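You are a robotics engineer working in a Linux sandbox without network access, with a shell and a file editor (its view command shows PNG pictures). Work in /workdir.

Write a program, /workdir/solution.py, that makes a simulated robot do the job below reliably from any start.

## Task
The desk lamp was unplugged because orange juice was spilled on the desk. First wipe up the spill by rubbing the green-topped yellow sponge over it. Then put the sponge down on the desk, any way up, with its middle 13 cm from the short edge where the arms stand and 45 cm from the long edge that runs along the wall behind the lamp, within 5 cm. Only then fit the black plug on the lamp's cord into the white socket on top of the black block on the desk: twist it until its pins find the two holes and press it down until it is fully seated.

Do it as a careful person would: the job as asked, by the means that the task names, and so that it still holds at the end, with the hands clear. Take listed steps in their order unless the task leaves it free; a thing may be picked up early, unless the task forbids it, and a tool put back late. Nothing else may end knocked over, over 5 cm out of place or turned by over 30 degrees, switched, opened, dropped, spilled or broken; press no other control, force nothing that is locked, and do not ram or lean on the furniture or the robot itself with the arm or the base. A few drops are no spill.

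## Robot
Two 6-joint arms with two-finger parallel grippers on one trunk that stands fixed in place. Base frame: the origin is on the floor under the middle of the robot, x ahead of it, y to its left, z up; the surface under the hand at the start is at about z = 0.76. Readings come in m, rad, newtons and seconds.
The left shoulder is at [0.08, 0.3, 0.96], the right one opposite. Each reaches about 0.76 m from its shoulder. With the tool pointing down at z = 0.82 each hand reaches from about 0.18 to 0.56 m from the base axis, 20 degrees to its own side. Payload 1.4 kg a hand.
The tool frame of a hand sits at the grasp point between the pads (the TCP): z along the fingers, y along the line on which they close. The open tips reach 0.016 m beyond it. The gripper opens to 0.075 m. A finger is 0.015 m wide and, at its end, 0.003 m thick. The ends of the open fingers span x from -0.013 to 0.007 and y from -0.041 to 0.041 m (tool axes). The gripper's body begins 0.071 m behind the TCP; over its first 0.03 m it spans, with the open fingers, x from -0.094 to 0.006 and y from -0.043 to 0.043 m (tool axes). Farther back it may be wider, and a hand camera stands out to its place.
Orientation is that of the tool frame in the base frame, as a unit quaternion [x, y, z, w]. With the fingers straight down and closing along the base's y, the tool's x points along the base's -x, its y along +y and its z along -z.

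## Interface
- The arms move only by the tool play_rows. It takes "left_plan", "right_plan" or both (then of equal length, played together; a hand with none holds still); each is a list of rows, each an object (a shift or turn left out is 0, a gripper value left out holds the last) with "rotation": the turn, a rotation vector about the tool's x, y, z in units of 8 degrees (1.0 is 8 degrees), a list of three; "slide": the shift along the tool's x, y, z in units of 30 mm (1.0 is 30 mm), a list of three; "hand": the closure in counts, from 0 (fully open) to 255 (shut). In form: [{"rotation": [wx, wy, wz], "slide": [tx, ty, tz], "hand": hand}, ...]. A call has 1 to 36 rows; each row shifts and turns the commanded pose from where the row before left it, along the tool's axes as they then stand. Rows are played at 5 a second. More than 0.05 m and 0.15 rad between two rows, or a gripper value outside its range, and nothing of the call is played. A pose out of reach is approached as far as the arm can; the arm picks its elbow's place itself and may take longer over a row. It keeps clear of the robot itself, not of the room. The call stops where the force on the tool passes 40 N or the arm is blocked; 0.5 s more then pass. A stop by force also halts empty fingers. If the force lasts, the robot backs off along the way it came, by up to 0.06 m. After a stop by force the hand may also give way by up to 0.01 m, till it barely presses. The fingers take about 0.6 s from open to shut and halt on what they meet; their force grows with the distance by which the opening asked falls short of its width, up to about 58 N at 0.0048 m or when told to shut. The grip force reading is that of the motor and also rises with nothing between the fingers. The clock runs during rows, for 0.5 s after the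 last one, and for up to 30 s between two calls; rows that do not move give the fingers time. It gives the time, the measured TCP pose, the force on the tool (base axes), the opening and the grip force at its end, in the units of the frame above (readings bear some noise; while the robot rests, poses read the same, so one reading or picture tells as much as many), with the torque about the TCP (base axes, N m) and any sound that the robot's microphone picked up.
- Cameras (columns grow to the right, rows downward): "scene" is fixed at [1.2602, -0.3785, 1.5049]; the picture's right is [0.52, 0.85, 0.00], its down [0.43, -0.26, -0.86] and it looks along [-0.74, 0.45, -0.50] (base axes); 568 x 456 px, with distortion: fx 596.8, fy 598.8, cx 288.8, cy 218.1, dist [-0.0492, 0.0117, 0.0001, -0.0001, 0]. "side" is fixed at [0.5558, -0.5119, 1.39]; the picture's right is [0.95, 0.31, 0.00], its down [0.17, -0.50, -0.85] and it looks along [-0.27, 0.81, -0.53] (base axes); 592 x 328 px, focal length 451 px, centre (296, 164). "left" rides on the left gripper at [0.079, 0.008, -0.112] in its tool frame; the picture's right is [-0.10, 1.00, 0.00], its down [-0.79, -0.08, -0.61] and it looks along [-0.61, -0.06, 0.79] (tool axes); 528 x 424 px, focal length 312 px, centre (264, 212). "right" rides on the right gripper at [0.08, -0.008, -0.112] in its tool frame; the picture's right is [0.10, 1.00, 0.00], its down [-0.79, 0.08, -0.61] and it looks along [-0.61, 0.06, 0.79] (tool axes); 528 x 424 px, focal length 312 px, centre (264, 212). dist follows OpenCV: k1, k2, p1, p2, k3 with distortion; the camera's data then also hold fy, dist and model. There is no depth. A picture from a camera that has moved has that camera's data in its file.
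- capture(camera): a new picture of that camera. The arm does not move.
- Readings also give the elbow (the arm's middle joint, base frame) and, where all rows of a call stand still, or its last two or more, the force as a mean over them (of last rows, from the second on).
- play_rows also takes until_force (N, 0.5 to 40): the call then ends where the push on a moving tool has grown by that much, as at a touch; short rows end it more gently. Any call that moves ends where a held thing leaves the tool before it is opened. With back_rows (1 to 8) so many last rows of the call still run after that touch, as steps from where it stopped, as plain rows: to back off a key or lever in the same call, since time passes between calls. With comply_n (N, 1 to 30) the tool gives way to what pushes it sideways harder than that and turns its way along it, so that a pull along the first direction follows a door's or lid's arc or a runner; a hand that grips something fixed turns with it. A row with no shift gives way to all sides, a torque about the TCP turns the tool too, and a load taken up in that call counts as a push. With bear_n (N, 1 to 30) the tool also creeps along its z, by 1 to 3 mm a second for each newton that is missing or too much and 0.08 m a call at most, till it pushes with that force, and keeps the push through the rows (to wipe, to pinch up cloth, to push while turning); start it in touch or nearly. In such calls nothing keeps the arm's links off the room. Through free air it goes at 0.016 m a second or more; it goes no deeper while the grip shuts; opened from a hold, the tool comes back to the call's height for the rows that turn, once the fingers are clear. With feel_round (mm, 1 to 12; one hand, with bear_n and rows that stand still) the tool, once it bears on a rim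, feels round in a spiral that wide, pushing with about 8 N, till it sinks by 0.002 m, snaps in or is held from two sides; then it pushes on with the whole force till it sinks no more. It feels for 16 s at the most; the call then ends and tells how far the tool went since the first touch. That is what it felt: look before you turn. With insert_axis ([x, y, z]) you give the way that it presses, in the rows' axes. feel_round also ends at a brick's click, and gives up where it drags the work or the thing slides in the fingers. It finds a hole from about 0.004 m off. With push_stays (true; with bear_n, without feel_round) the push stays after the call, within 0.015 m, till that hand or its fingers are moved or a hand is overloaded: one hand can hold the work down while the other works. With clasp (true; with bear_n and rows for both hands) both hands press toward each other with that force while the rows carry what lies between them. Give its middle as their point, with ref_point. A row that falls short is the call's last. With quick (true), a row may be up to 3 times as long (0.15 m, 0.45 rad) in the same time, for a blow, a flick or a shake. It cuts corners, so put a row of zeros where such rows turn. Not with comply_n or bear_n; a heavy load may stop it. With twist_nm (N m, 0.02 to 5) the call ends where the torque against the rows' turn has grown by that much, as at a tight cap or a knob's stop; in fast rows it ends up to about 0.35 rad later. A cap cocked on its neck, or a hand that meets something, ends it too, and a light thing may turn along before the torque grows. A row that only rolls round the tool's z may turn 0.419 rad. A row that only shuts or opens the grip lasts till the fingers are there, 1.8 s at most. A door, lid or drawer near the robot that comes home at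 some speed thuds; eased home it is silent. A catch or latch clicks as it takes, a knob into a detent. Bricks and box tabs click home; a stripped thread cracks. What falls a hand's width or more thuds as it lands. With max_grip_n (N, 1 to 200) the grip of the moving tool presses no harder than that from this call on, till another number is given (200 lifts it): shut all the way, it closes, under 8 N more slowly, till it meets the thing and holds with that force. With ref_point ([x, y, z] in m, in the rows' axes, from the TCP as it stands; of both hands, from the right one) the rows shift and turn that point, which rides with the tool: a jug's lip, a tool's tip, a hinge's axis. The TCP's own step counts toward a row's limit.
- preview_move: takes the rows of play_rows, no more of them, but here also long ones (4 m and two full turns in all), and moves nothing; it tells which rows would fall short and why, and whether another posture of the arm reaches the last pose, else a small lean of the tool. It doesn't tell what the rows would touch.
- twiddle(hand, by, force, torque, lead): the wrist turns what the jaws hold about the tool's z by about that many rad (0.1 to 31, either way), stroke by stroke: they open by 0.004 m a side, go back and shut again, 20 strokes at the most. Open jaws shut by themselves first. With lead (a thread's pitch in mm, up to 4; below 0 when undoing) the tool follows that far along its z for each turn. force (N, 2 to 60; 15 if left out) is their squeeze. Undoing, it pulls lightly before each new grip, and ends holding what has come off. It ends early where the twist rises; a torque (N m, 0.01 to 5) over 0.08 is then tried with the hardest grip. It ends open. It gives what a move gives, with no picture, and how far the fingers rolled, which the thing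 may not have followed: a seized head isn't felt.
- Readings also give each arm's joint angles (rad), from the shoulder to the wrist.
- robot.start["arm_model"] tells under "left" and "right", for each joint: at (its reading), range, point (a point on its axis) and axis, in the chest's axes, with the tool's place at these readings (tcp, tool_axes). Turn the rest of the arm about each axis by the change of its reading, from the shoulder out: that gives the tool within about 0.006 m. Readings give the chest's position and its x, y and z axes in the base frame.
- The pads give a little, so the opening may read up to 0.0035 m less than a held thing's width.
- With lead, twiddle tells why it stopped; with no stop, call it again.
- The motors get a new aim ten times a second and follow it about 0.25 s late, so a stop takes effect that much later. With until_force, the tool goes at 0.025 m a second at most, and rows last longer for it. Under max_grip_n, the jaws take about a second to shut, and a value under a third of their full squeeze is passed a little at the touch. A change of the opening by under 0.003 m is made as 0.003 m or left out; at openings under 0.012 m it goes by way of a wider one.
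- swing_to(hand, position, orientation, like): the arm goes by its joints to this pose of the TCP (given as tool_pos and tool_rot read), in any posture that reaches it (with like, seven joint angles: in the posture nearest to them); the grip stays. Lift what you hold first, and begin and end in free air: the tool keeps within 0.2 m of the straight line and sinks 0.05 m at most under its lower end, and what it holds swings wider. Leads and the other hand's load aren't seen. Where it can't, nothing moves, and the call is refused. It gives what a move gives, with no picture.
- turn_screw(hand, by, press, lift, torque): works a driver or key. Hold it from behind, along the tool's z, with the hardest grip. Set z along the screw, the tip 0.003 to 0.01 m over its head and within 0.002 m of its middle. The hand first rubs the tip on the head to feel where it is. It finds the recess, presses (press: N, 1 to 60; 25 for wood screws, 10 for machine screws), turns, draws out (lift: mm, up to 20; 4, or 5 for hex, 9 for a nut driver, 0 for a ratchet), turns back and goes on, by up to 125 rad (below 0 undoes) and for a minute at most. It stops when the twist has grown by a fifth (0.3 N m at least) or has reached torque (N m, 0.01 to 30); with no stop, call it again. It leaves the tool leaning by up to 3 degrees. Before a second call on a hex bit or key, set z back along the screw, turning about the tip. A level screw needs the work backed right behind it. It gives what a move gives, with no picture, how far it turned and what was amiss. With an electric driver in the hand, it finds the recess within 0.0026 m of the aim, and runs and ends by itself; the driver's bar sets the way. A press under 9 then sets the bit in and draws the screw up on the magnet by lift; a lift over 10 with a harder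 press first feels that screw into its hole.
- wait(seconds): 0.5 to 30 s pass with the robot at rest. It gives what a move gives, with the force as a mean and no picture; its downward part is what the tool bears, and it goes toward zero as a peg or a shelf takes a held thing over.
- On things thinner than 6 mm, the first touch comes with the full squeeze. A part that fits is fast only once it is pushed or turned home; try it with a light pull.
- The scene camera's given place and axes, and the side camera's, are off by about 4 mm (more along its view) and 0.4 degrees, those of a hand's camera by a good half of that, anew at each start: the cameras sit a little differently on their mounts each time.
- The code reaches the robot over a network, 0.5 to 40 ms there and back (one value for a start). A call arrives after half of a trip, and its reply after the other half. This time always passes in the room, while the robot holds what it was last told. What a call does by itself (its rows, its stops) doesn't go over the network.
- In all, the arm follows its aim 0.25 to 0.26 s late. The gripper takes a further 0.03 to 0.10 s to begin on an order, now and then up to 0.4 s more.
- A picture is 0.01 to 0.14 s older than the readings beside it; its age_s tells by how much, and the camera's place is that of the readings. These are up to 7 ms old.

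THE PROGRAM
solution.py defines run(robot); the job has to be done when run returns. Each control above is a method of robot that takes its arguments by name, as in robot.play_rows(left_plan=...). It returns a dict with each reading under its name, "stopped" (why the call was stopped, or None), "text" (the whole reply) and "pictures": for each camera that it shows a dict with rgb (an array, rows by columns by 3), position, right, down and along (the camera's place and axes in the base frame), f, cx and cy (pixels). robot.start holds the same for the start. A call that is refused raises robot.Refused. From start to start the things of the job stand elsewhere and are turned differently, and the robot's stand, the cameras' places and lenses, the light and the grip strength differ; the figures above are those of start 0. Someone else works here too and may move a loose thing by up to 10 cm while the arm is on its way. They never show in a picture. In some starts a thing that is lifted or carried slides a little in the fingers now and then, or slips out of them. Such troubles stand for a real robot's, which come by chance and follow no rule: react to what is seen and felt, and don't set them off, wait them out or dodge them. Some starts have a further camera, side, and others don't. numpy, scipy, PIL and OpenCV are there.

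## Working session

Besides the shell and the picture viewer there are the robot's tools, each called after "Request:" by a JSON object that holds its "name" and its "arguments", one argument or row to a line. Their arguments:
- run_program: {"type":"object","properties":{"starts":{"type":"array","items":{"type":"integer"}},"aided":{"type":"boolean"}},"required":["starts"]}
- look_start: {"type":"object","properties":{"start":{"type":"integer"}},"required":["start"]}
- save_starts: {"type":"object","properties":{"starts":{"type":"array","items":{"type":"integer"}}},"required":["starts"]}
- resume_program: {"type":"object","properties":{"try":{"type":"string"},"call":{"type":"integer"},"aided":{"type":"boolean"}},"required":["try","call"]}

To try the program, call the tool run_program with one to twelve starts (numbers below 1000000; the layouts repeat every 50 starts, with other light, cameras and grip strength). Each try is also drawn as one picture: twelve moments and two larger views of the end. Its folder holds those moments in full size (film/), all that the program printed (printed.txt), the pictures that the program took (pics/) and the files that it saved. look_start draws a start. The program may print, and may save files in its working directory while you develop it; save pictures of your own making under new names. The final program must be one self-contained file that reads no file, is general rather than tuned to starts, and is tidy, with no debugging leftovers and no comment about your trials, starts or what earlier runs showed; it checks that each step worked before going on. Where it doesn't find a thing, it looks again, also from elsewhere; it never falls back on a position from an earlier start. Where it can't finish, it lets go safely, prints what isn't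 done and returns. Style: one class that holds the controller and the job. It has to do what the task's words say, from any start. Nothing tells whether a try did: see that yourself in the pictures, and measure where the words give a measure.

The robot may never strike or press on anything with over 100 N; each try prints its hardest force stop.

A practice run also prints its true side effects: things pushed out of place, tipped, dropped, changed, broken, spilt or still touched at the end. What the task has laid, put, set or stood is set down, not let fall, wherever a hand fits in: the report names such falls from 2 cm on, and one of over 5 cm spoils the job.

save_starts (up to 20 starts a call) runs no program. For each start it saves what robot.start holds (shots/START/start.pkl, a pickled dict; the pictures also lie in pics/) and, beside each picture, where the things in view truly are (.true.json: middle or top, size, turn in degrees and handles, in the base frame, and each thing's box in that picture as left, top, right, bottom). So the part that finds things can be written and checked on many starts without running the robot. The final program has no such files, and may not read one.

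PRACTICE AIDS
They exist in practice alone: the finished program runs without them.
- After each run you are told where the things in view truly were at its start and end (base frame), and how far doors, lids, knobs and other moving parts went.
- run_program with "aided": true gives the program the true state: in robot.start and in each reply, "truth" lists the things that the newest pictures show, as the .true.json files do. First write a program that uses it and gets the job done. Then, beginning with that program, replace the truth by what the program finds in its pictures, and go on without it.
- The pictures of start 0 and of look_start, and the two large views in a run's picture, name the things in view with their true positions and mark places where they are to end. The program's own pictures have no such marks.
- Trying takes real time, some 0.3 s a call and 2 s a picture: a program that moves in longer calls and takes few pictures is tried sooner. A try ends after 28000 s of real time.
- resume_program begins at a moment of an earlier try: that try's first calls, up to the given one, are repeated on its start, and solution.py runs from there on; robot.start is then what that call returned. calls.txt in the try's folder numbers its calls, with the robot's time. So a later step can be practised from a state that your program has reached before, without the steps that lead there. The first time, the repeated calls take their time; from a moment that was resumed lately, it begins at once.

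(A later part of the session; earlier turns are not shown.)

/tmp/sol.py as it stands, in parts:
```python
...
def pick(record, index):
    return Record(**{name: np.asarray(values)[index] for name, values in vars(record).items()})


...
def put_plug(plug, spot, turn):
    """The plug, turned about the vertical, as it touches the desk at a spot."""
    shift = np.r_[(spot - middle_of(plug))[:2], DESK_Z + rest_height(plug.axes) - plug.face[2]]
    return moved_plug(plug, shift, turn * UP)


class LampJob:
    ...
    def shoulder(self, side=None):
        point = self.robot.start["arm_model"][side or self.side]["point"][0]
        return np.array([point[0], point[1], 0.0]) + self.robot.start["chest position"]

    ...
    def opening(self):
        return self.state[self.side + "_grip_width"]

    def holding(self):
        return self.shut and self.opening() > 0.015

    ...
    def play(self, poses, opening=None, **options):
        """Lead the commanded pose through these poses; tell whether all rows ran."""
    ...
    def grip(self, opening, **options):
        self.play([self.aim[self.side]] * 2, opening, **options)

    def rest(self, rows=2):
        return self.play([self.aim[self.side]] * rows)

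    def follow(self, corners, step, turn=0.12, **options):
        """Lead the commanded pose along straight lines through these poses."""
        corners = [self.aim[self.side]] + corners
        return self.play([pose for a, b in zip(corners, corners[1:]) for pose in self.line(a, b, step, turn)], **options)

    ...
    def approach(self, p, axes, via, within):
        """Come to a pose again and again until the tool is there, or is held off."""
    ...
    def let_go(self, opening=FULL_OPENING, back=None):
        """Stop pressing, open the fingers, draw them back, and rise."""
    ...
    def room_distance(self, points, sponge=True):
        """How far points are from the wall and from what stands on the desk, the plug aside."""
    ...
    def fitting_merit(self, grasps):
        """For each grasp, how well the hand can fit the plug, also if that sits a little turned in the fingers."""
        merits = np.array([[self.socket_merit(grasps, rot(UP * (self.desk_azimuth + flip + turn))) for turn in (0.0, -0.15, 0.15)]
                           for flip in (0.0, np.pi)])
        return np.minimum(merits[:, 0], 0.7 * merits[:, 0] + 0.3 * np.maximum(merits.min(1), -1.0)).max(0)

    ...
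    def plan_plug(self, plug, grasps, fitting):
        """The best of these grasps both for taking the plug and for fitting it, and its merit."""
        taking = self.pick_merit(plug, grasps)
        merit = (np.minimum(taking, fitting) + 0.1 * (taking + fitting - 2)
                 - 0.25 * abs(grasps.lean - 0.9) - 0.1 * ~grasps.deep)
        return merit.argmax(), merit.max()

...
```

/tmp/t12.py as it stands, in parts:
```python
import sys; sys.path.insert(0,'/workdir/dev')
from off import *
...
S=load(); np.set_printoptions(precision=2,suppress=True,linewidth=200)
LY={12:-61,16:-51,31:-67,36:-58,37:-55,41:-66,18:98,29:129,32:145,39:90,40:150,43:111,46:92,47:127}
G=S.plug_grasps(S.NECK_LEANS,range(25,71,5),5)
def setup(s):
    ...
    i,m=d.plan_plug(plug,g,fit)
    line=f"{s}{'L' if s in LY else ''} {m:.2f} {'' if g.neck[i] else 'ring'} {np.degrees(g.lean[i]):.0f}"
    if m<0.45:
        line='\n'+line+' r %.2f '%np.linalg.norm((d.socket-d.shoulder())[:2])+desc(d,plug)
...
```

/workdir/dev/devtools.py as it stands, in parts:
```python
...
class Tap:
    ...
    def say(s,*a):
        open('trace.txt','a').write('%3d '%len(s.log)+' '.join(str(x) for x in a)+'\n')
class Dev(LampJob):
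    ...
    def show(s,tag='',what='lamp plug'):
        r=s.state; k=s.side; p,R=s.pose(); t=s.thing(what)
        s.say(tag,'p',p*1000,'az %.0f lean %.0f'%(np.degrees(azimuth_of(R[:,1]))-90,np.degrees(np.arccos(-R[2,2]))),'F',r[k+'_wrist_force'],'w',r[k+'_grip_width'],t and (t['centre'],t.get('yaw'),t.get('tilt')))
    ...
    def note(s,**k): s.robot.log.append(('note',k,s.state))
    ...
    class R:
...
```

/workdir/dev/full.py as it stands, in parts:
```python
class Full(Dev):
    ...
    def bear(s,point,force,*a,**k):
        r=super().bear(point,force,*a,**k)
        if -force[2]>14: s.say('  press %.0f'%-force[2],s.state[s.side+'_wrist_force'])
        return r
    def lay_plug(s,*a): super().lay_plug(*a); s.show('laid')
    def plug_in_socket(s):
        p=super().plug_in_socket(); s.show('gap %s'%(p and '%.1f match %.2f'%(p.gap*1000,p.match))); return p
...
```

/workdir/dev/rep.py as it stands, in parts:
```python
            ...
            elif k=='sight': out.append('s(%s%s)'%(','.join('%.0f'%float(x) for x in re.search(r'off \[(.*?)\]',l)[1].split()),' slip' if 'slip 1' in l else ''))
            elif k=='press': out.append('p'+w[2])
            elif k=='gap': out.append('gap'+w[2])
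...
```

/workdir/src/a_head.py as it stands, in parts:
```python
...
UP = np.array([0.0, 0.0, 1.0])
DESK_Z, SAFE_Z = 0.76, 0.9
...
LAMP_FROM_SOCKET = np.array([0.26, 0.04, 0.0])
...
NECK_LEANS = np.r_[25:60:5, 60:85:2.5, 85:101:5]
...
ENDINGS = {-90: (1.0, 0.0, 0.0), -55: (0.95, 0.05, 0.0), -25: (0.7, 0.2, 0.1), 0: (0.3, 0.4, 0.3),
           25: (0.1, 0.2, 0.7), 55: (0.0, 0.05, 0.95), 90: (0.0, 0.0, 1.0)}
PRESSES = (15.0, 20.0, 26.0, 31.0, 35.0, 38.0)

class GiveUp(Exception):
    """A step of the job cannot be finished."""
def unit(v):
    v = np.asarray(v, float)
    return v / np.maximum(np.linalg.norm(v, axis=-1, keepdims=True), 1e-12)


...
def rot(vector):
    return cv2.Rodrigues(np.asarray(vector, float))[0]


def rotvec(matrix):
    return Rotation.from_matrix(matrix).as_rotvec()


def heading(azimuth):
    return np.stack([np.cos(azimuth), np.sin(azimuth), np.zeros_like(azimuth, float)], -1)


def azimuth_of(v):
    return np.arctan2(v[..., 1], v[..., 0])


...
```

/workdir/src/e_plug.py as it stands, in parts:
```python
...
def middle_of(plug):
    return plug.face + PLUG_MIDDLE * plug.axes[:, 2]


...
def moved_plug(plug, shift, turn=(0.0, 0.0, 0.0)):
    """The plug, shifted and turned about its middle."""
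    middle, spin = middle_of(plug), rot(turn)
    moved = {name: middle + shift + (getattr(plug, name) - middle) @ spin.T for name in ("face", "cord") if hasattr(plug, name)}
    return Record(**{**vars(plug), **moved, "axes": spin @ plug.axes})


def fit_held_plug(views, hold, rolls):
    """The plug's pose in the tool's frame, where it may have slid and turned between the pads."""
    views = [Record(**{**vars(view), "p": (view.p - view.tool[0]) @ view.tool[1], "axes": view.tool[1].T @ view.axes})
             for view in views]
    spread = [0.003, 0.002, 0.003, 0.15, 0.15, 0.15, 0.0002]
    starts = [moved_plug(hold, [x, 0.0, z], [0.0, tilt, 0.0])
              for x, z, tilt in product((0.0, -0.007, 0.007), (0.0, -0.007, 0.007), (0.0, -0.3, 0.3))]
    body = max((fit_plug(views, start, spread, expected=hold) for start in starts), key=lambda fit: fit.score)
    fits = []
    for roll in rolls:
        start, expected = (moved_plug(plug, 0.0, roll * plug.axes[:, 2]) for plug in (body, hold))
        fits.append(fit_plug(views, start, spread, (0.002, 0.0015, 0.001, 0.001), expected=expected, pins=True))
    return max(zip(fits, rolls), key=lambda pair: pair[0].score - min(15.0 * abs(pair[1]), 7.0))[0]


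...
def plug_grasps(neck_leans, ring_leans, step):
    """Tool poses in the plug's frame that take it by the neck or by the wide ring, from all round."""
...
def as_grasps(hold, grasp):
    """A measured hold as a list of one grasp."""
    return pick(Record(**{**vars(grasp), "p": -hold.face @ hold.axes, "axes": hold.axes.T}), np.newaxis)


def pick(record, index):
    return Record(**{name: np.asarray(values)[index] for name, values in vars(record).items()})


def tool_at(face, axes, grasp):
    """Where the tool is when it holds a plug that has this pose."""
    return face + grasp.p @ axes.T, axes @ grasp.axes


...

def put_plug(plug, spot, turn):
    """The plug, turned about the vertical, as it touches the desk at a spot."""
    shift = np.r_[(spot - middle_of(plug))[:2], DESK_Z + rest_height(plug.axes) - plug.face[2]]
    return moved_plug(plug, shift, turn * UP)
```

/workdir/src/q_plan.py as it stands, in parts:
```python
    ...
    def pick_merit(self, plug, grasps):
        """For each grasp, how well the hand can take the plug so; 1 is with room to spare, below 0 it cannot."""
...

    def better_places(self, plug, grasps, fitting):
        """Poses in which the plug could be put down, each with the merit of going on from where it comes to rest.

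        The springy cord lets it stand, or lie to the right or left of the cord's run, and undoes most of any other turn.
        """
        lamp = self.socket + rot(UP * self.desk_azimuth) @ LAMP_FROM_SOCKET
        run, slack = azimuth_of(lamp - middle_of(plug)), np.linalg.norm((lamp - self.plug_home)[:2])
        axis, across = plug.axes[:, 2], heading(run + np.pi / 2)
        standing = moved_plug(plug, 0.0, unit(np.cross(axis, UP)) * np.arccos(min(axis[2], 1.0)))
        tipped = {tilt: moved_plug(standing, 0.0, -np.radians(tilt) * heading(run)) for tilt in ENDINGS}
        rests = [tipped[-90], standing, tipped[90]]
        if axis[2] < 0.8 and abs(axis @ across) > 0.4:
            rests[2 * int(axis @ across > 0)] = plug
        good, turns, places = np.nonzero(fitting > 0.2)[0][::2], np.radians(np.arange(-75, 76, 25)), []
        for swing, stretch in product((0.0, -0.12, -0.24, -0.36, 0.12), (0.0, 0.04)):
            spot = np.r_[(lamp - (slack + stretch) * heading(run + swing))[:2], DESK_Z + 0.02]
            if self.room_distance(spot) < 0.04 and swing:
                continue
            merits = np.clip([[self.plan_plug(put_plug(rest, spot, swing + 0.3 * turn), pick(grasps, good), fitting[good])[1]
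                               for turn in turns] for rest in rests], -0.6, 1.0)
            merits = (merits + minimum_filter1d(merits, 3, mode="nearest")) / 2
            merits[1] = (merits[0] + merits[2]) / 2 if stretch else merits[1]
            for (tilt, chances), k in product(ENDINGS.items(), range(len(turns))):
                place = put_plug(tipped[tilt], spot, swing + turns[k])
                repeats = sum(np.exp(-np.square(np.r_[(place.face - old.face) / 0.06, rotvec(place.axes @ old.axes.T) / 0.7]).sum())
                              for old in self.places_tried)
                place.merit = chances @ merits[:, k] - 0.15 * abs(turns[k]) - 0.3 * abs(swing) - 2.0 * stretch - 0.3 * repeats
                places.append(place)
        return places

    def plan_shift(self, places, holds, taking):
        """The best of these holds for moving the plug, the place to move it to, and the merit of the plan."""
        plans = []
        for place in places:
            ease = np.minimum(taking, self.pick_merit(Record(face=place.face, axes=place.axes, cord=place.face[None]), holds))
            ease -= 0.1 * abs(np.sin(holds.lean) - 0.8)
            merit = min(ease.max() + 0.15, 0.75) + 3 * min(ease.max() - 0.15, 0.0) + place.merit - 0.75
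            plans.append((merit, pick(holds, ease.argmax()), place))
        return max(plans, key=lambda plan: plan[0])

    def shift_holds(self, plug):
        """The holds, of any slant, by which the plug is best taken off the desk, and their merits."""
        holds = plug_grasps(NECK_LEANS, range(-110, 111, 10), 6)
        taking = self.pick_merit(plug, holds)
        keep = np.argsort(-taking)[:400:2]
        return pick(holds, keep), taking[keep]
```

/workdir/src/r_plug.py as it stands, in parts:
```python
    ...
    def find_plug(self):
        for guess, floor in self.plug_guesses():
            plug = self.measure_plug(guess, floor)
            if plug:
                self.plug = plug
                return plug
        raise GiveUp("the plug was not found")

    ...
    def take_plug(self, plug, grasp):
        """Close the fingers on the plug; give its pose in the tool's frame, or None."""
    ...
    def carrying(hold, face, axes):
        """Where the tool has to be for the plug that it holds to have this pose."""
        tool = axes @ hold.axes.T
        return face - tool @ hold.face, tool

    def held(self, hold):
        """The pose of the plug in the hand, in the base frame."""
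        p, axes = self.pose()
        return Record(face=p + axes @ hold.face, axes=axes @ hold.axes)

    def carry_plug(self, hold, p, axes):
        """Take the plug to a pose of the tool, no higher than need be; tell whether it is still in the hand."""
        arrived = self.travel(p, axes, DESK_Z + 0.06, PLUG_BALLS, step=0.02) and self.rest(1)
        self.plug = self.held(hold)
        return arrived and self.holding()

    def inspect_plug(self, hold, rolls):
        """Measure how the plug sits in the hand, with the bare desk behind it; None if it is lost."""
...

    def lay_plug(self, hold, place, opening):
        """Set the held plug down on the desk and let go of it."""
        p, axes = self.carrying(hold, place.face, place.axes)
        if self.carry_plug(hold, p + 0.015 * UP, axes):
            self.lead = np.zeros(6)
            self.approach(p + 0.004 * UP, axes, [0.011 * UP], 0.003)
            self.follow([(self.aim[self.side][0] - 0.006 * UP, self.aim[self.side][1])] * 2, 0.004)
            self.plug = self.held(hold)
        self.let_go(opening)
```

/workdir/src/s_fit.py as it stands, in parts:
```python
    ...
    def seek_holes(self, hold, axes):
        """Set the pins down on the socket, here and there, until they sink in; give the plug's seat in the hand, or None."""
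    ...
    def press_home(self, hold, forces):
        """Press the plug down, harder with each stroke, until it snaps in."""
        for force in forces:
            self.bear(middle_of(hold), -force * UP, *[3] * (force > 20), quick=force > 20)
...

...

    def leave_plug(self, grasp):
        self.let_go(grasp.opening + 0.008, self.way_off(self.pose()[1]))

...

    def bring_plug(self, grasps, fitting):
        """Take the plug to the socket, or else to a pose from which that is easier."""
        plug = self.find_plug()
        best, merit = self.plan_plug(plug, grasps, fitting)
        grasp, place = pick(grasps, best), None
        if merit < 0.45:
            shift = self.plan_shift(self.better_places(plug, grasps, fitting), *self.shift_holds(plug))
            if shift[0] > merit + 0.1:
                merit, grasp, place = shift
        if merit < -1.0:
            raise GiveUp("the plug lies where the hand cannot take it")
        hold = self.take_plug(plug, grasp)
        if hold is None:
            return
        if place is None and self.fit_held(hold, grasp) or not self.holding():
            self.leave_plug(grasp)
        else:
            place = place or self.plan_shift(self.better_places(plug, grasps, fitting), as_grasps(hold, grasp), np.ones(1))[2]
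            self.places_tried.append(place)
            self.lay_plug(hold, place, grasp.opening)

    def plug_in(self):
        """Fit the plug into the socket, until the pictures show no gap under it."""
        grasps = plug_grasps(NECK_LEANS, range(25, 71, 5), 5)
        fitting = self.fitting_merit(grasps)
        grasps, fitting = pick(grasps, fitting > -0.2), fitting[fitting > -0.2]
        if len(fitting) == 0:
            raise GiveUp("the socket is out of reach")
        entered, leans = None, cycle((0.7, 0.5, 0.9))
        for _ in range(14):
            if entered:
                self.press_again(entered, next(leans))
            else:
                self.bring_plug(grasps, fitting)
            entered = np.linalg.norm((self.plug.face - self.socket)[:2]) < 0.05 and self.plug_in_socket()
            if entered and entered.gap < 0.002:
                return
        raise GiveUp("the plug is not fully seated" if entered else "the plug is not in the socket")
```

```bash
cd /workdir && cat > /tmp/t58.py <<'EOF'
import sys; sys.path.insert(0,'/workdir/dev'); sys.path.insert(0,'/tmp')
from t12 import *
def table(s,spots):
    d,plug=setup(s); fit=d.fitting_merit(G); k=fit>-0.2; g=S.pick(G,k); fit=fit[k]; R=S.rot(S.UP*d.desk_azimuth)
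    print('start',s,'socket r %.2f'%np.linalg.norm((d.socket-d.shoulder())[:2]),[(sp,round(np.linalg.norm((d.socket+R@[*sp,0]-d.shoulder())[:2]),2)) for sp in spots])
    for h in list(range(-110,-20,20))+list(range(70,160,20)):
        row='h%4d'%h
        for sp in spots:
            row+=' |'
            for roll in range(-90,90,20):
                a=S.heading(np.radians(h)); side=np.cross(S.UP,a); x=np.cos(np.radians(roll))*side+np.sin(np.radians(roll))*S.UP
                A=R@np.c_[x,np.cross(a,x),a]; p=S.put_plug(S.Record(face=np.zeros(3),axes=A,cord=0.05*A[None,:,2]),d.socket+R@[*sp,0],0.0)
                m=d.plan_plug(p,g,fit)[1]; row+=' %2d'%round(10*m) if m>-0.9 else '  .'
        print(row)
table(22,[(-0.02,-0.16),(-0.07,-0.13),(-0.11,-0.09)]); table(8,[(-0.03,-0.13),(-0.07,-0.12),(-0.11,-0.09)])
EOF
python3 /tmp/t58.py
```

```text
start 22 socket r 0.67 [((-0.02, -0.16), np.float64(0.67)), ((-0.07, -0.13), np.float64(0.62)), ((-0.11, -0.09), np.float64(0.57))]
h-110 |  0  1  1  1  1 -5  .  .  . |  6  6  6  6  1 -5  .  .  4 | 10 10 10  6  1 -5  .  0  9
h -90 | -3 -3 -3 -3 -3 -7  .  .  . |  1  1  2  1  0 -5  .  . -1 |  6  6  6  4  1 -5  .  .  6
h -70 |  .  .  .  .  .  .  .  .  . | -4 -4 -4 -4 -4 -7  .  .  . |  1  1  1  0 -1 -5  .  . -1
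h -50 |  .  .  .  .  .  .  .  .  . |  .  .  .  .  .  .  .  .  . | -6 -5 -4 -4 -5 -7  .  .  .
h -30 |  .  .  .  .  .  .  .  .  . |  .  .  .  .  .  .  .  .  . |  .  .  .  .  .  .  .  .  .
h  70 |  .  .  .  .  . -8 -8 -8 -8 |  1  .  . -5 -2  2  3  3  3 |  6  .  . -5 -2  2  6  6  6
h  90 | -1  .  . -5 -2  1  3  3  3 |  6  .  . -5 -2  2  6  6  6 | 10  6  . -5 -2  2  8  9 10
h 110 |  2  .  . -5 -2  2  3  3  3 |  5  2  . -5 -2  2  5  6  6 |  9  8  2 -5 -2  2  7  9  9
h 130 |  .  .  . -7 -3 -3 -3 -3 -5 |  .  .  . -7 -3 -3 -2 -3 -4 |  .  .  . -7 -2 -1 -1 -1 -2
h 150 |  .  .  .  .  .  .  .  .  . |  .  .  .  .  .  .  .  .  . |  .  .  .  .  .  .  .  .  .
start 8 socket r 0.72 [((-0.03, -0.13), np.float64(0.7)), ((-0.07, -0.12), np.float64(0.66)), ((-0.11, -0.09), np.float64(0.61))]
h-110 | -5  0  1  1 -2 -7  .  .  . |  3  4  4  2 -2 -7  .  .  . |  8  9  8  2 -2 -7  .  .  0
h -90 |  . -4 -3 -3 -3 -7  .  .  . | -1  0  0  0 -2 -7  .  .  . |  3  3  4  2 -2 -7  .  .  .
h -70 |  .  .  .  .  .  .  .  .  . |  . -5 -4 -4 -4 -7  .  .  . | -1 -1 -1 -1 -2 -7  .  .  .
h -50 |  .  .  .  .  .  .  .  .  . |  .  .  .  .  .  .  .  .  . |  .  . -7 -7 -7 -7  .  .  .
h -30 |  .  .  .  .  .  .  .  .  . |  .  .  .  .  .  .  .  .  . |  .  .  .  .  .  .  .  .  .
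h  70 |  .  .  .  .  .  .  .  .  . |  .  .  .  . -5 -1 -1 -1 -2 | -5  .  .  . -5 -1  1  2  1
h  90 |  .  .  .  . -5 -1  0  0  0 | -6  .  .  . -5 -1  3  4  3 |  4  .  .  . -5 -1  3  7  7
h 110 |  .  .  .  . -5 -1  3  3  3 |  4  .  .  . -5 -1  3  7  7 |  9  .  .  . -5 -1  3  8  9
h 130 |  .  .  .  . -5 -2 -1 -2 -8 |  .  .  .  . -5 -2 -1 -2 -8 |  .  .  .  . -5 -2 -1 -1 -6
h 150 |  .  .  .  .  .  .  .  .  . |  .  .  .  .  .  .  .  .  . |  .  .  .  .  .  .  .  .  .
```

```bash
cd /workdir && python3 - <<'EOF'
def sub(f,a,b,n=1):
    s=open(f).read(); assert s.count(a)>=1,(f,a); open(f,'w').write(s.replace(a,b) if n==0 else s.replace(a,b,n))
s=open('src/q_plan.py').read()
i=s.index('    def better_places'); j=s.index('    def plan_shift')
s=s[:i]+'''    def cord_spots(self, plug, stretches):
        """The azimuth in which the cord runs to the lamp, and free spots within its reach with its swing and stretch."""
        lamp = self.socket + rot(UP * self.desk_azimuth) @ LAMP_FROM_SOCKET
        run, slack = azimuth_of(lamp - middle_of(plug)), np.linalg.norm((lamp - self.plug_home)[:2])
        spots = [(np.r_[(lamp - (slack + stretch) * heading(run + swing))[:2], DESK_Z + 0.02], swing, stretch)
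                 for swing, stretch in product((0.0, -0.12, -0.24, -0.36, 0.12), stretches)]
        return run, [spot for spot in spots if self.room_distance(spot[0]) > 0.04] or spots[:1]

    def regrip_merit(self, plug, grasps, fitting):
        """For each grasp, how well the hand gets to it by letting the plug turn in loose fingers, and where the plug stands for that.

        The fingers keep it from falling over as long as they run along its pins.
        """
        spots = self.cord_spots(plug, (0.0, 0.03, 0.06))[1]
        stands = [put_plug(stood_up(plug), spot, swing) for spot, swing, _ in spots]
        merits = np.array([np.minimum(self.pick_merit(stand, grasps), fitting) - 0.3 * abs(swing) - 4.0 * stretch
                           for stand, (_, swing, stretch) in zip(stands, spots)])
        return merits.max(0) - 0.3 * grasps.axes[:, 0, 1] ** 2 - 0.2, [stands[k] for k in merits.argmax(0)]

    def better_places(self, plug, grasps, fitting):
        """Poses in which the plug could be put down, each with the merit of going on from where it comes to rest.

        The springy cord lets it stand, or lie to the right or left of the cord's run, and undoes most of any other turn.
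        """
        run, spots = self.cord_spots(plug, (0.0, 0.04))
        tipped = {tilt: moved_plug(stood_up(plug), 0.0, -np.radians(tilt) * heading(run)) for tilt in ENDINGS}
        rests, aside = [tipped[-90], tipped[0], tipped[90]], plug.axes[:, 2] @ heading(run + np.pi / 2)
        if abs(aside) > 0.5:
            rests[2 * int(aside > 0)] = plug
        good, turns, places = np.nonzero(fitting > 0.2)[0][::3], np.radians(np.arange(-75, 76, 25)), []
        for spot, swing, stretch in spots:
            merits = np.clip([[self.plan_plug(put_plug(rest, spot, swing + 0.3 * turn), pick(grasps, good), fitting[good])[1]
                               for turn in turns] for rest in rests], -0.6, 1.0)
            merits = (merits + minimum_filter1d(merits, 3, mode="nearest")) / 2
            merits[1] = (merits[0] + merits[2]) / 2 if stretch else merits[1]
            for (tilt, chances), k in product(ENDINGS.items(), range(len(turns))):
                place = put_plug(tipped[tilt], spot, swing + turns[k])
                repeats = sum(np.exp(-np.square(np.r_[(place.face - old.face) / 0.06, rotvec(place.axes @ old.axes.T) / 0.7]).sum())
                              for old in self.places_tried)
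                place.merit = chances @ merits[:, k] - 0.15 * abs(turns[k]) - 0.3 * abs(swing) - 2.0 * stretch - 0.3 * repeats
                places.append(place)
        return places

'''+s[j:]
open('src/q_plan.py','w').write(s)
sub('src/e_plug.py','def put_plug(','''def stood_up(plug):
    axis = plug.axes[:, 2]
    return moved_plug(plug, 0.0, unit(np.cross(axis, UP)) * np.arccos(min(axis[2], 1.0)))


def put_plug(''')
sub('src/e_plug.py','def pick(record','''def all_round(grasp):
    """A list of one grasp, turned about the plug's axis in even steps."""
    turns = np.array([rot(UP * turn) for turn in np.radians(range(0, 360, 5))])
    grasps = pick(grasp, np.zeros(len(turns), int))
    grasps.p, grasps.axes = turns @ grasp.p[0], turns @ grasp.axes[0]
    return grasps


def pick(record''')
sub('src/r_plug.py','''    def lay_plug(self, hold, place, opening):
        """Set the held plug down on the desk and let go of it."""
        p, axes = self.carrying(hold, place.face, place.axes)
        if self.carry_plug(hold, p + 0.015 * UP, axes):
            self.lead = np.zeros(6)
            self.approach(p + 0.004 * UP, axes, [0.011 * UP], 0.003)
            self.follow([(self.aim[self.side][0] - 0.006 * UP, self.aim[self.side][1])] * 2, 0.004)
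            self.plug = self.held(hold)
        self.let_go(opening)
''','''    def set_plug_down(self, hold, p, axes):
        """Lower the held plug onto the desk, with the tool at this pose; tell whether it is still in the hand."""
        if self.carry_plug(hold, p + 0.015 * UP, axes):
            self.lead = np.zeros(6)
            self.approach(p + 0.004 * UP, axes, [0.011 * UP], 0.003)
            self.follow([(self.aim[self.side][0] - 0.006 * UP, self.aim[self.side][1])] * 2, 0.004)
            self.plug = self.held(hold)
        return self.holding()

    def regrip(self, hold, stand, grasp):
        """Stand the plug up and loosen the fingers, so that its cord turns it in them; give its likely new seat, or None."""
        if not self.set_plug_down(hold, *tool_at(stand.face, stand.axes, grasp)):
            return None
        self.bear(np.zeros(3), -UP)
        self.play([self.aim[self.side]], grasp.width + 0.008)
        self.grip(0.0)
        seat = Record(face=-grasp.p @ grasp.axes, axes=grasp.axes.T, swell=hold.swell)
        return seat if abs(self.opening() - grasp.width) < 0.005 else None
''')
s=open('src/s_fit.py').read()
i=s.index('    def fit_held'); j=s.index('    def leave_plug')
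s=s[:i]+'''    def improve_hold(self, plug, hold, grasp):
        """Measure how the plug sits in the hand, and regrip it while that gives a better hold for the socket; None if it is lost."""
        hold = self.inspect_plug(hold, NEAR_ROLLS)
        for _ in range(3):
            merit = hold and self.socket_attitude(as_grasps(hold, grasp))[0]
            if hold is None or merit > 0.4:
                break
            grasps = all_round(as_grasps(hold, grasp))
            merits, stands = self.regrip_merit(plug, grasps, self.fitting_merit(grasps))
            if merits.max() < max(merit, -0.8):
                break
            plug, grasp = stands[merits.argmax()], pick(grasps, merits.argmax())
            expected = self.regrip(hold, plug, grasp)
            hold = expected and self.inspect_plug(expected, ALL_ROLLS)
            if hold:
                plug = moved_plug(plug, 0.0, UP * rotvec(expected.axes.T @ hold.axes)[2])
        return hold

    def fit_held(self, hold, grasp):
        """Put the plug that is in the hand into the socket; tell whether its pins went in."""
        for attempt in range(2):
            hold = self.inspect_plug(hold, ALL_ROLLS) if attempt else hold
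            merit, axes = self.socket_attitude(as_grasps(hold, grasp)) if hold else (-1.0, None)
            seated = merit > -0.5 and self.seek_holes(hold, axes)
            if seated:
                self.press_home(seated, PRESSES if grasp.deep else ())
            if seated or merit <= -0.5 or not self.holding():
                break
        return bool(seated)

'''+s[j:]
i=s.index('    def bring_plug'); j=s.index('        entered, leans')
s=s[:i]+'''    def bring_plug(self, grasps, fitting):
        """Take the plug to the socket, or else to a pose from which that is easier."""
        plug = self.find_plug()
        regripped = self.regrip_merit(plug, grasps, fitting)[0].reshape(-1, 72).max(1).repeat(72)
        fitting = np.maximum(fitting, regripped - 0.1)
        best, merit = self.plan_plug(plug, grasps, fitting)
        grasp, place = pick(grasps, best), None
        if merit < 0.3:
            shift = self.plan_shift(self.better_places(plug, grasps, fitting), *self.shift_holds(plug))
            if shift[0] > merit + 0.15:
                merit, grasp, place = shift
        if merit < -1.5:
            raise GiveUp("the plug lies where the hand cannot take it")
        hold = self.take_plug(plug, grasp)
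        if hold is None:
            return
        if place is None:
            hold = self.improve_hold(plug, hold, grasp)
            if hold is None or self.fit_held(hold, grasp) or not self.holding():
                return self.leave_plug(grasp)
            place = self.plan_shift(self.better_places(plug, grasps, fitting), as_grasps(hold, grasp), np.ones(1))[2]
        self.places_tried.append(place)
        self.set_plug_down(hold, *self.carrying(hold, place.face, place.axes))
        self.let_go(grasp.opening)

    def plug_in(self):
        """Fit the plug into the socket, until the pictures show no gap under it."""
        grasps = plug_grasps(NECK_LEANS[NECK_LEANS <= 85], range(25, 71, 5), 5)
        fitting = self.fitting_merit(grasps)
        if fitting.max() < -0.2:
            raise GiveUp("the socket is out of reach")
'''+s[j:]
open('src/s_fit.py','w').write(s)
sub('src/a_head.py','PRESSES =','NEAR_ROLLS, ALL_ROLLS = np.radians([0, -15, 15, -30, 30]), np.radians(range(-90, 90, 15))\nPRESSES =')
sub('dev/full.py',"    def lay_plug(s,*a): super().lay_plug(*a); s.show('laid')\n","""    def set_plug_down(s,*a): r=super().set_plug_down(*a); s.show('laid'); return r
    def regrip(s,hold,stand,g):
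        r=super().regrip(hold,stand,g); s.show('regrip %s expect %.0f'%(bool(r),np.degrees(azimuth_of(stand.axes[:,0]))%180))
        if r: s.note(hold=vars(r))
        return r
    def socket_attitude(s,g):
        r=super().socket_attitude(g); s.say('attitude %.2f tilt %.0f'%(r[0],np.degrees(np.arccos(min(r[1][2,2],1))))); return r
""")
sub('dev/rep.py',"            elif k=='press':","            elif k=='regrip': out.append('RG'+w[2][0])\n            elif k=='attitude': out.append('a'+w[2])\n            elif k=='press':")
EOF
python3 - <<'EOF'
s=open('/tmp/t12.py').read()
s=s.replace("k=fit>-0.2; g=S.pick(G,k); fit=fit[k]\n","g=G; f0=fit; fit=np.maximum(fit,d.regrip_merit(plug,G,fit)[0].reshape(-1,72).max(1).repeat(72)-0.1)\n").replace("S.plug_grasps(S.NECK_LEANS,","S.plug_grasps(S.NECK_LEANS[S.NECK_LEANS<=85],")
s=s.replace("""{np.degrees(g.lean[i]):.0f}"
    if m<0.45""","""{np.degrees(g.lean[i]):.0f}{' RG' if fit[i]>f0[i] else ''}"
    if m<0.3""")
open('/tmp/t12.py','w').write(s)
EOF
time python3 /tmp/t12.py
```

```text
0 0.97  50 | 1 0.98  55 | 2 0.98  55 | 3 0.98  55 | 4 0.94  63 | 5 0.91  55 | 6 0.94  55 | 
7 -0.09  68 r 0.74 at [-0.06 -0.13] tilt 0 h 0 pins 68 -> 0.29 take 1.00/1.00 th 55  at [-0.08 -0.04] tilt 55 h -109 pins 43 after 0.29 1.6s
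 | 
8 -0.71  65 RG r 0.72 at [ 0.01 -0.14] tilt 0 h 0 pins 79 -> -1.01 take 0.12/0.12 th 68  at [-0.04 -0.12] tilt 0 h 0 pins 47 after -0.37 0.9s
 | 9 0.98  55 | 10 0.97  55 | 11 0.91  63 | 
12L -0.59  70 r 0.58 at [-0.   -0.17] tilt 105 h 119 pins 29 -> 0.40 take 1.00/1.00 th -70 ring at [-0.08 -0.12] tilt 90 h 113 pins 23 after 0.40 2.3s
 | 13 0.90  55 | 14 0.99  50 | 15 0.95  55 | 16L 0.96  55 | 17 0.95  50 | 18L 0.42  60 RG | 19 0.98  55 | 20 0.99  50 | 21 0.90  55 | 22 0.61  65 | 23 0.92  60 | 24 0.99  50 | 25 0.91  50 | 26 0.99  50 | 27 0.99  50 | 28 0.96  60 | 
29L -1.46  70 RG r 0.52 at [ 0.02 -0.22] tilt 49 h -51 pins 39 -> 0.87 take 1.00/0.74 th 100 ring at [-0.06 -0.11] tilt 55 h -62 pins 22 after 0.87 2.0s
 | 30 0.66  65 | 31L 0.35  55 RG | 
32L -0.60  85 r 0.58 at [-0.04 -0.21] tilt 55 h -35 pins 55 -> 0.85 take 1.00/1.00 th 100  at [-0.1  -0.09] tilt 55 h -68 pins 29 after 0.85 2.4s
 | 33 0.92  50 | 34 0.95  60 | 35 0.99  50 | 36L 0.98  50 | 37L 0.45  50 | 38 0.99  50 | 39L 0.65 ring 70 | 
40L -2.12  85 RG r 0.52 at [-0.07 -0.23] tilt 75 h -30 pins 60 -> 0.57 take 1.00/1.00 th 95  at [-0.13 -0.1 ] tilt 55 h -119 pins 162 after 0.57 2.4s
 | 41L 0.99  50 | 42 0.89  45 | 
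43L -0.28  70 r 0.67 at [-0.1 -0.1] tilt 90 h -69 pins 21 -> 0.46 take 0.63/0.63 th 110 ring at [-0.11 -0.01] tilt 90 h -105 pins 165 after 0.46 2.6s
 | 44 0.96  55 | 45 0.98  50 | 46L 0.72 ring 65 | 
47L -0.27  70 r 0.48 at [-0.07 -0.2 ] tilt 90 h -53 pins 37 -> 0.65 take 1.00/1.00 th 100 ring at [-0.13 -0.07] tilt 55 h -73 pins 17 after 0.65 2.8s
 | 48 0.99  50 | 49 0.99  50 | 
real	0m41.739s
user	0m40.098s
sys	0m0.200s
```

```bash
cd /workdir && ls src dev && wc -l src/*.py && cat dev/build.sh && cat src/q_plan.py
```

```text
dev:
base.py
build.sh
devtools.py
e1.py
e10.py
e11.py
e12.py
e13.py
e14.py
e15.py
e16.py
e17.py
e18.py
e2.py
e3.py
e4.py
e5.py
e6.py
e7.py
e8.py
e9.py
full.py
kin.py
last.sh
mont.py
off.py
rep.py
sheet.py
study.py
vis0.py

src:
a_head.py
b_view.py
c_socket.py
d_desk.py
e_plug.py
m_arm.py
n_look.py
o_room.py
p_sponge.py
q_plan.py
r_plug.py
s_fit.py
t_job.py
   106 src/a_head.py
   156 src/b_view.py
   141 src/c_socket.py
   110 src/d_desk.py
   312 src/e_plug.py
   261 src/m_arm.py
   112 src/n_look.py
    69 src/o_room.py
   149 src/p_sponge.py
   107 src/q_plan.py
   158 src/r_plug.py
   143 src/s_fit.py
    35 src/t_job.py
  1859 total
#!/bin/bash
cd /workdir; cat src/[a-y]_*.py dev/devtools.py dev/$1.py > solution.py; python3 -m py_compile solution.py

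    # ------------------------------------------------------ planning for the plug

    def pick_merit(self, plug, grasps):
        """For each grasp, how well the hand can take the plug so; 1 is with room to spare, below 0 it cannot."""
        p, axes = tool_at(plug.face, plug.axes, grasps)
        before = p - APPROACH * axes[..., 2]
        way = np.stack([p, before, before + 0.04 * UP])
        merit = np.minimum(self.margin(np.stack([p, before, p + 0.04 * UP]), axes).min(0) / 0.18, 1.0)
        for opening in np.unique(grasps.opening):
            same = (grasps.opening == opening) & (merit > -1)
            merit[same] = np.minimum(merit[same], self.clearance(way[:, same], axes[same], opening).min(0) / 0.01)
        return merit - np.minimum(cord_pinch(p, axes, plug.cord) / 0.05, 0.6)

    @staticmethod
    def way_off(axes):
        """The step that takes the open fingers off the upright plug and out from under its cord."""
        return 0.012 * UP - 0.028 * unit(axes[..., 2] * [1, 1, 0])

    def socket_merit(self, grasps, attitude):
        """For each grasp, how well the hand can fit the plug in this attitude; with some it only goes half in."""
        gap = np.outer(np.where(grasps.deep, 0.0, 0.011), UP)
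        p, axes = tool_at(self.socket + gap, attitude, grasps)
        reach = self.margin(np.stack([p, p + 0.045 * UP - gap]), axes).min(0) / 0.18
        room = np.minimum(self.clearance(p, axes, 0.036) + 0.006 * ~grasps.deep, self.wall_room(p + self.way_off(axes), axes) + 0.006)
        aside = abs(wrap(azimuth_of(axes[..., 1]) - np.pi / 2 - self.radial(self.socket)))
        return np.minimum(np.minimum(reach, room / 0.006), 1.0) - 0.08 * aside

    def fitting_merit(self, grasps):
        """For each grasp, how well the hand can fit the plug, also if that sits a little turned in the fingers."""
        merits = np.array([[self.socket_merit(grasps, rot(UP * (self.desk_azimuth + flip + turn))) for turn in (0.0, -0.15, 0.15)]
                           for flip in (0.0, np.pi)])
        return np.minimum(merits[:, 0], 0.7 * merits[:, 0] + 0.3 * np.maximum(merits.min(1), -1.0)).max(0)

    def socket_attitude(self, grasp):
        """The merit of fitting the plug with this grasp, and its attitude for that: upright, unless a slight tilt helps."""
        across = heading(self.radial(self.socket) + np.pi / 2)
        options = [(rot(-tilt * across) @ rot(UP * (self.desk_azimuth + flip)), 4.0 * tilt)
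                   for flip, tilt in product((0.0, np.pi), (0.0, 0.07, 0.14))]
        return max(((self.socket_merit(grasp, axes)[0] - cost, axes) for axes, cost in options), key=lambda option: option[0])

    def plan_plug(self, plug, grasps, fitting):
        """The best of these grasps both for taking the plug and for fitting it, and its merit."""
        taking = self.pick_merit(plug, grasps)
        merit = (np.minimum(taking, fitting) + 0.1 * (taking + fitting - 2)
                 - 0.25 * abs(grasps.lean - 0.9) - 0.1 * ~grasps.deep)
        return merit.argmax(), merit.max()

    def cord_spots(self, plug, stretches):
        """The azimuth in which the cord runs to the lamp, and free spots within its reach with its swing and stretch."""
        lamp = self.socket + rot(UP * self.desk_azimuth) @ LAMP_FROM_SOCKET
        run, slack = azimuth_of(lamp - middle_of(plug)), np.linalg.norm((lamp - self.plug_home)[:2])
        spots = [(np.r_[(lamp - (slack + stretch) * heading(run + swing))[:2], DESK_Z + 0.02], swing, stretch)
                 for swing, stretch in product((0.0, -0.12, -0.24, -0.36, 0.12), stretches)]
        return run, [spot for spot in spots if self.room_distance(spot[0]) > 0.04] or spots[:1]

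    def regrip_merit(self, plug, grasps, fitting):
        """For each grasp, how well the hand gets to it by letting the plug turn in loose fingers, and where the plug stands for that.

        The fingers keep it from falling over as long as they run along its pins.
        """
        spots = self.cord_spots(plug, (0.0, 0.03, 0.06))[1]
        stands = [put_plug(stood_up(plug), spot, swing) for spot, swing, _ in spots]
        merits = np.array([np.minimum(self.pick_merit(stand, grasps), fitting) - 0.3 * abs(swing) - 4.0 * stretch
                           for stand, (_, swing, stretch) in zip(stands, spots)])
        return merits.max(0) - 0.3 * grasps.axes[:, 0, 1] ** 2 - 0.2, [stands[k] for k in merits.argmax(0)]

    def better_places(self, plug, grasps, fitting):
        """Poses in which the plug could be put down, each with the merit of going on from where it comes to rest.

        The springy cord lets it stand, or lie to the right or left of the cord's run, and undoes most of any other turn.
        """
        run, spots = self.cord_spots(plug, (0.0, 0.04))
        tipped = {tilt: moved_plug(stood_up(plug), 0.0, -np.radians(tilt) * heading(run)) for tilt in ENDINGS}
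        rests, aside = [tipped[-90], tipped[0], tipped[90]], plug.axes[:, 2] @ heading(run + np.pi / 2)
        if abs(aside) > 0.5:
            rests[2 * int(aside > 0)] = plug
        good, turns, places = np.nonzero(fitting > 0.2)[0][::3], np.radians(np.arange(-75, 76, 25)), []
        for spot, swing, stretch in spots:
            merits = np.clip([[self.plan_plug(put_plug(rest, spot, swing + 0.3 * turn), pick(grasps, good), fitting[good])[1]
                               for turn in turns] for rest in rests], -0.6, 1.0)
            merits = (merits + minimum_filter1d(merits, 3, mode="nearest")) / 2
            merits[1] = (merits[0] + merits[2]) / 2 if stretch else merits[1]
            for (tilt, chances), k in product(ENDINGS.items(), range(len(turns))):
                place = put_plug(tipped[tilt], spot, swing + turns[k])
                repeats = sum(np.exp(-np.square(np.r_[(place.face - old.face) / 0.06, rotvec(place.axes @ old.axes.T) / 0.7]).sum())
                              for old in self.places_tried)
                place.merit = chances @ merits[:, k] - 0.15 * abs(turns[k]) - 0.3 * abs(swing) - 2.0 * stretch - 0.3 * repeats
                places.append(place)
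        return places

    def plan_shift(self, places, holds, taking):
        """The best of these holds for moving the plug, the place to move it to, and the merit of the plan."""
        plans = []
        for place in places:
            ease = np.minimum(taking, self.pick_merit(Record(face=place.face, axes=place.axes, cord=place.face[None]), holds))
            ease -= 0.1 * abs(np.sin(holds.lean) - 0.8)
            merit = min(ease.max() + 0.15, 0.75) + 3 * min(ease.max() - 0.15, 0.0) + place.merit - 0.75
            plans.append((merit, pick(holds, ease.argmax()), place))
        return max(plans, key=lambda plan: plan[0])

    def shift_holds(self, plug):
        """The holds, of any slant, by which the plug is best taken off the desk, and their merits."""
        holds = plug_grasps(NECK_LEANS, range(-110, 111, 10), 6)
        taking = self.pick_merit(plug, holds)
        keep = np.argsort(-taking)[:400:2]
        return pick(holds, keep), taking[keep]
```

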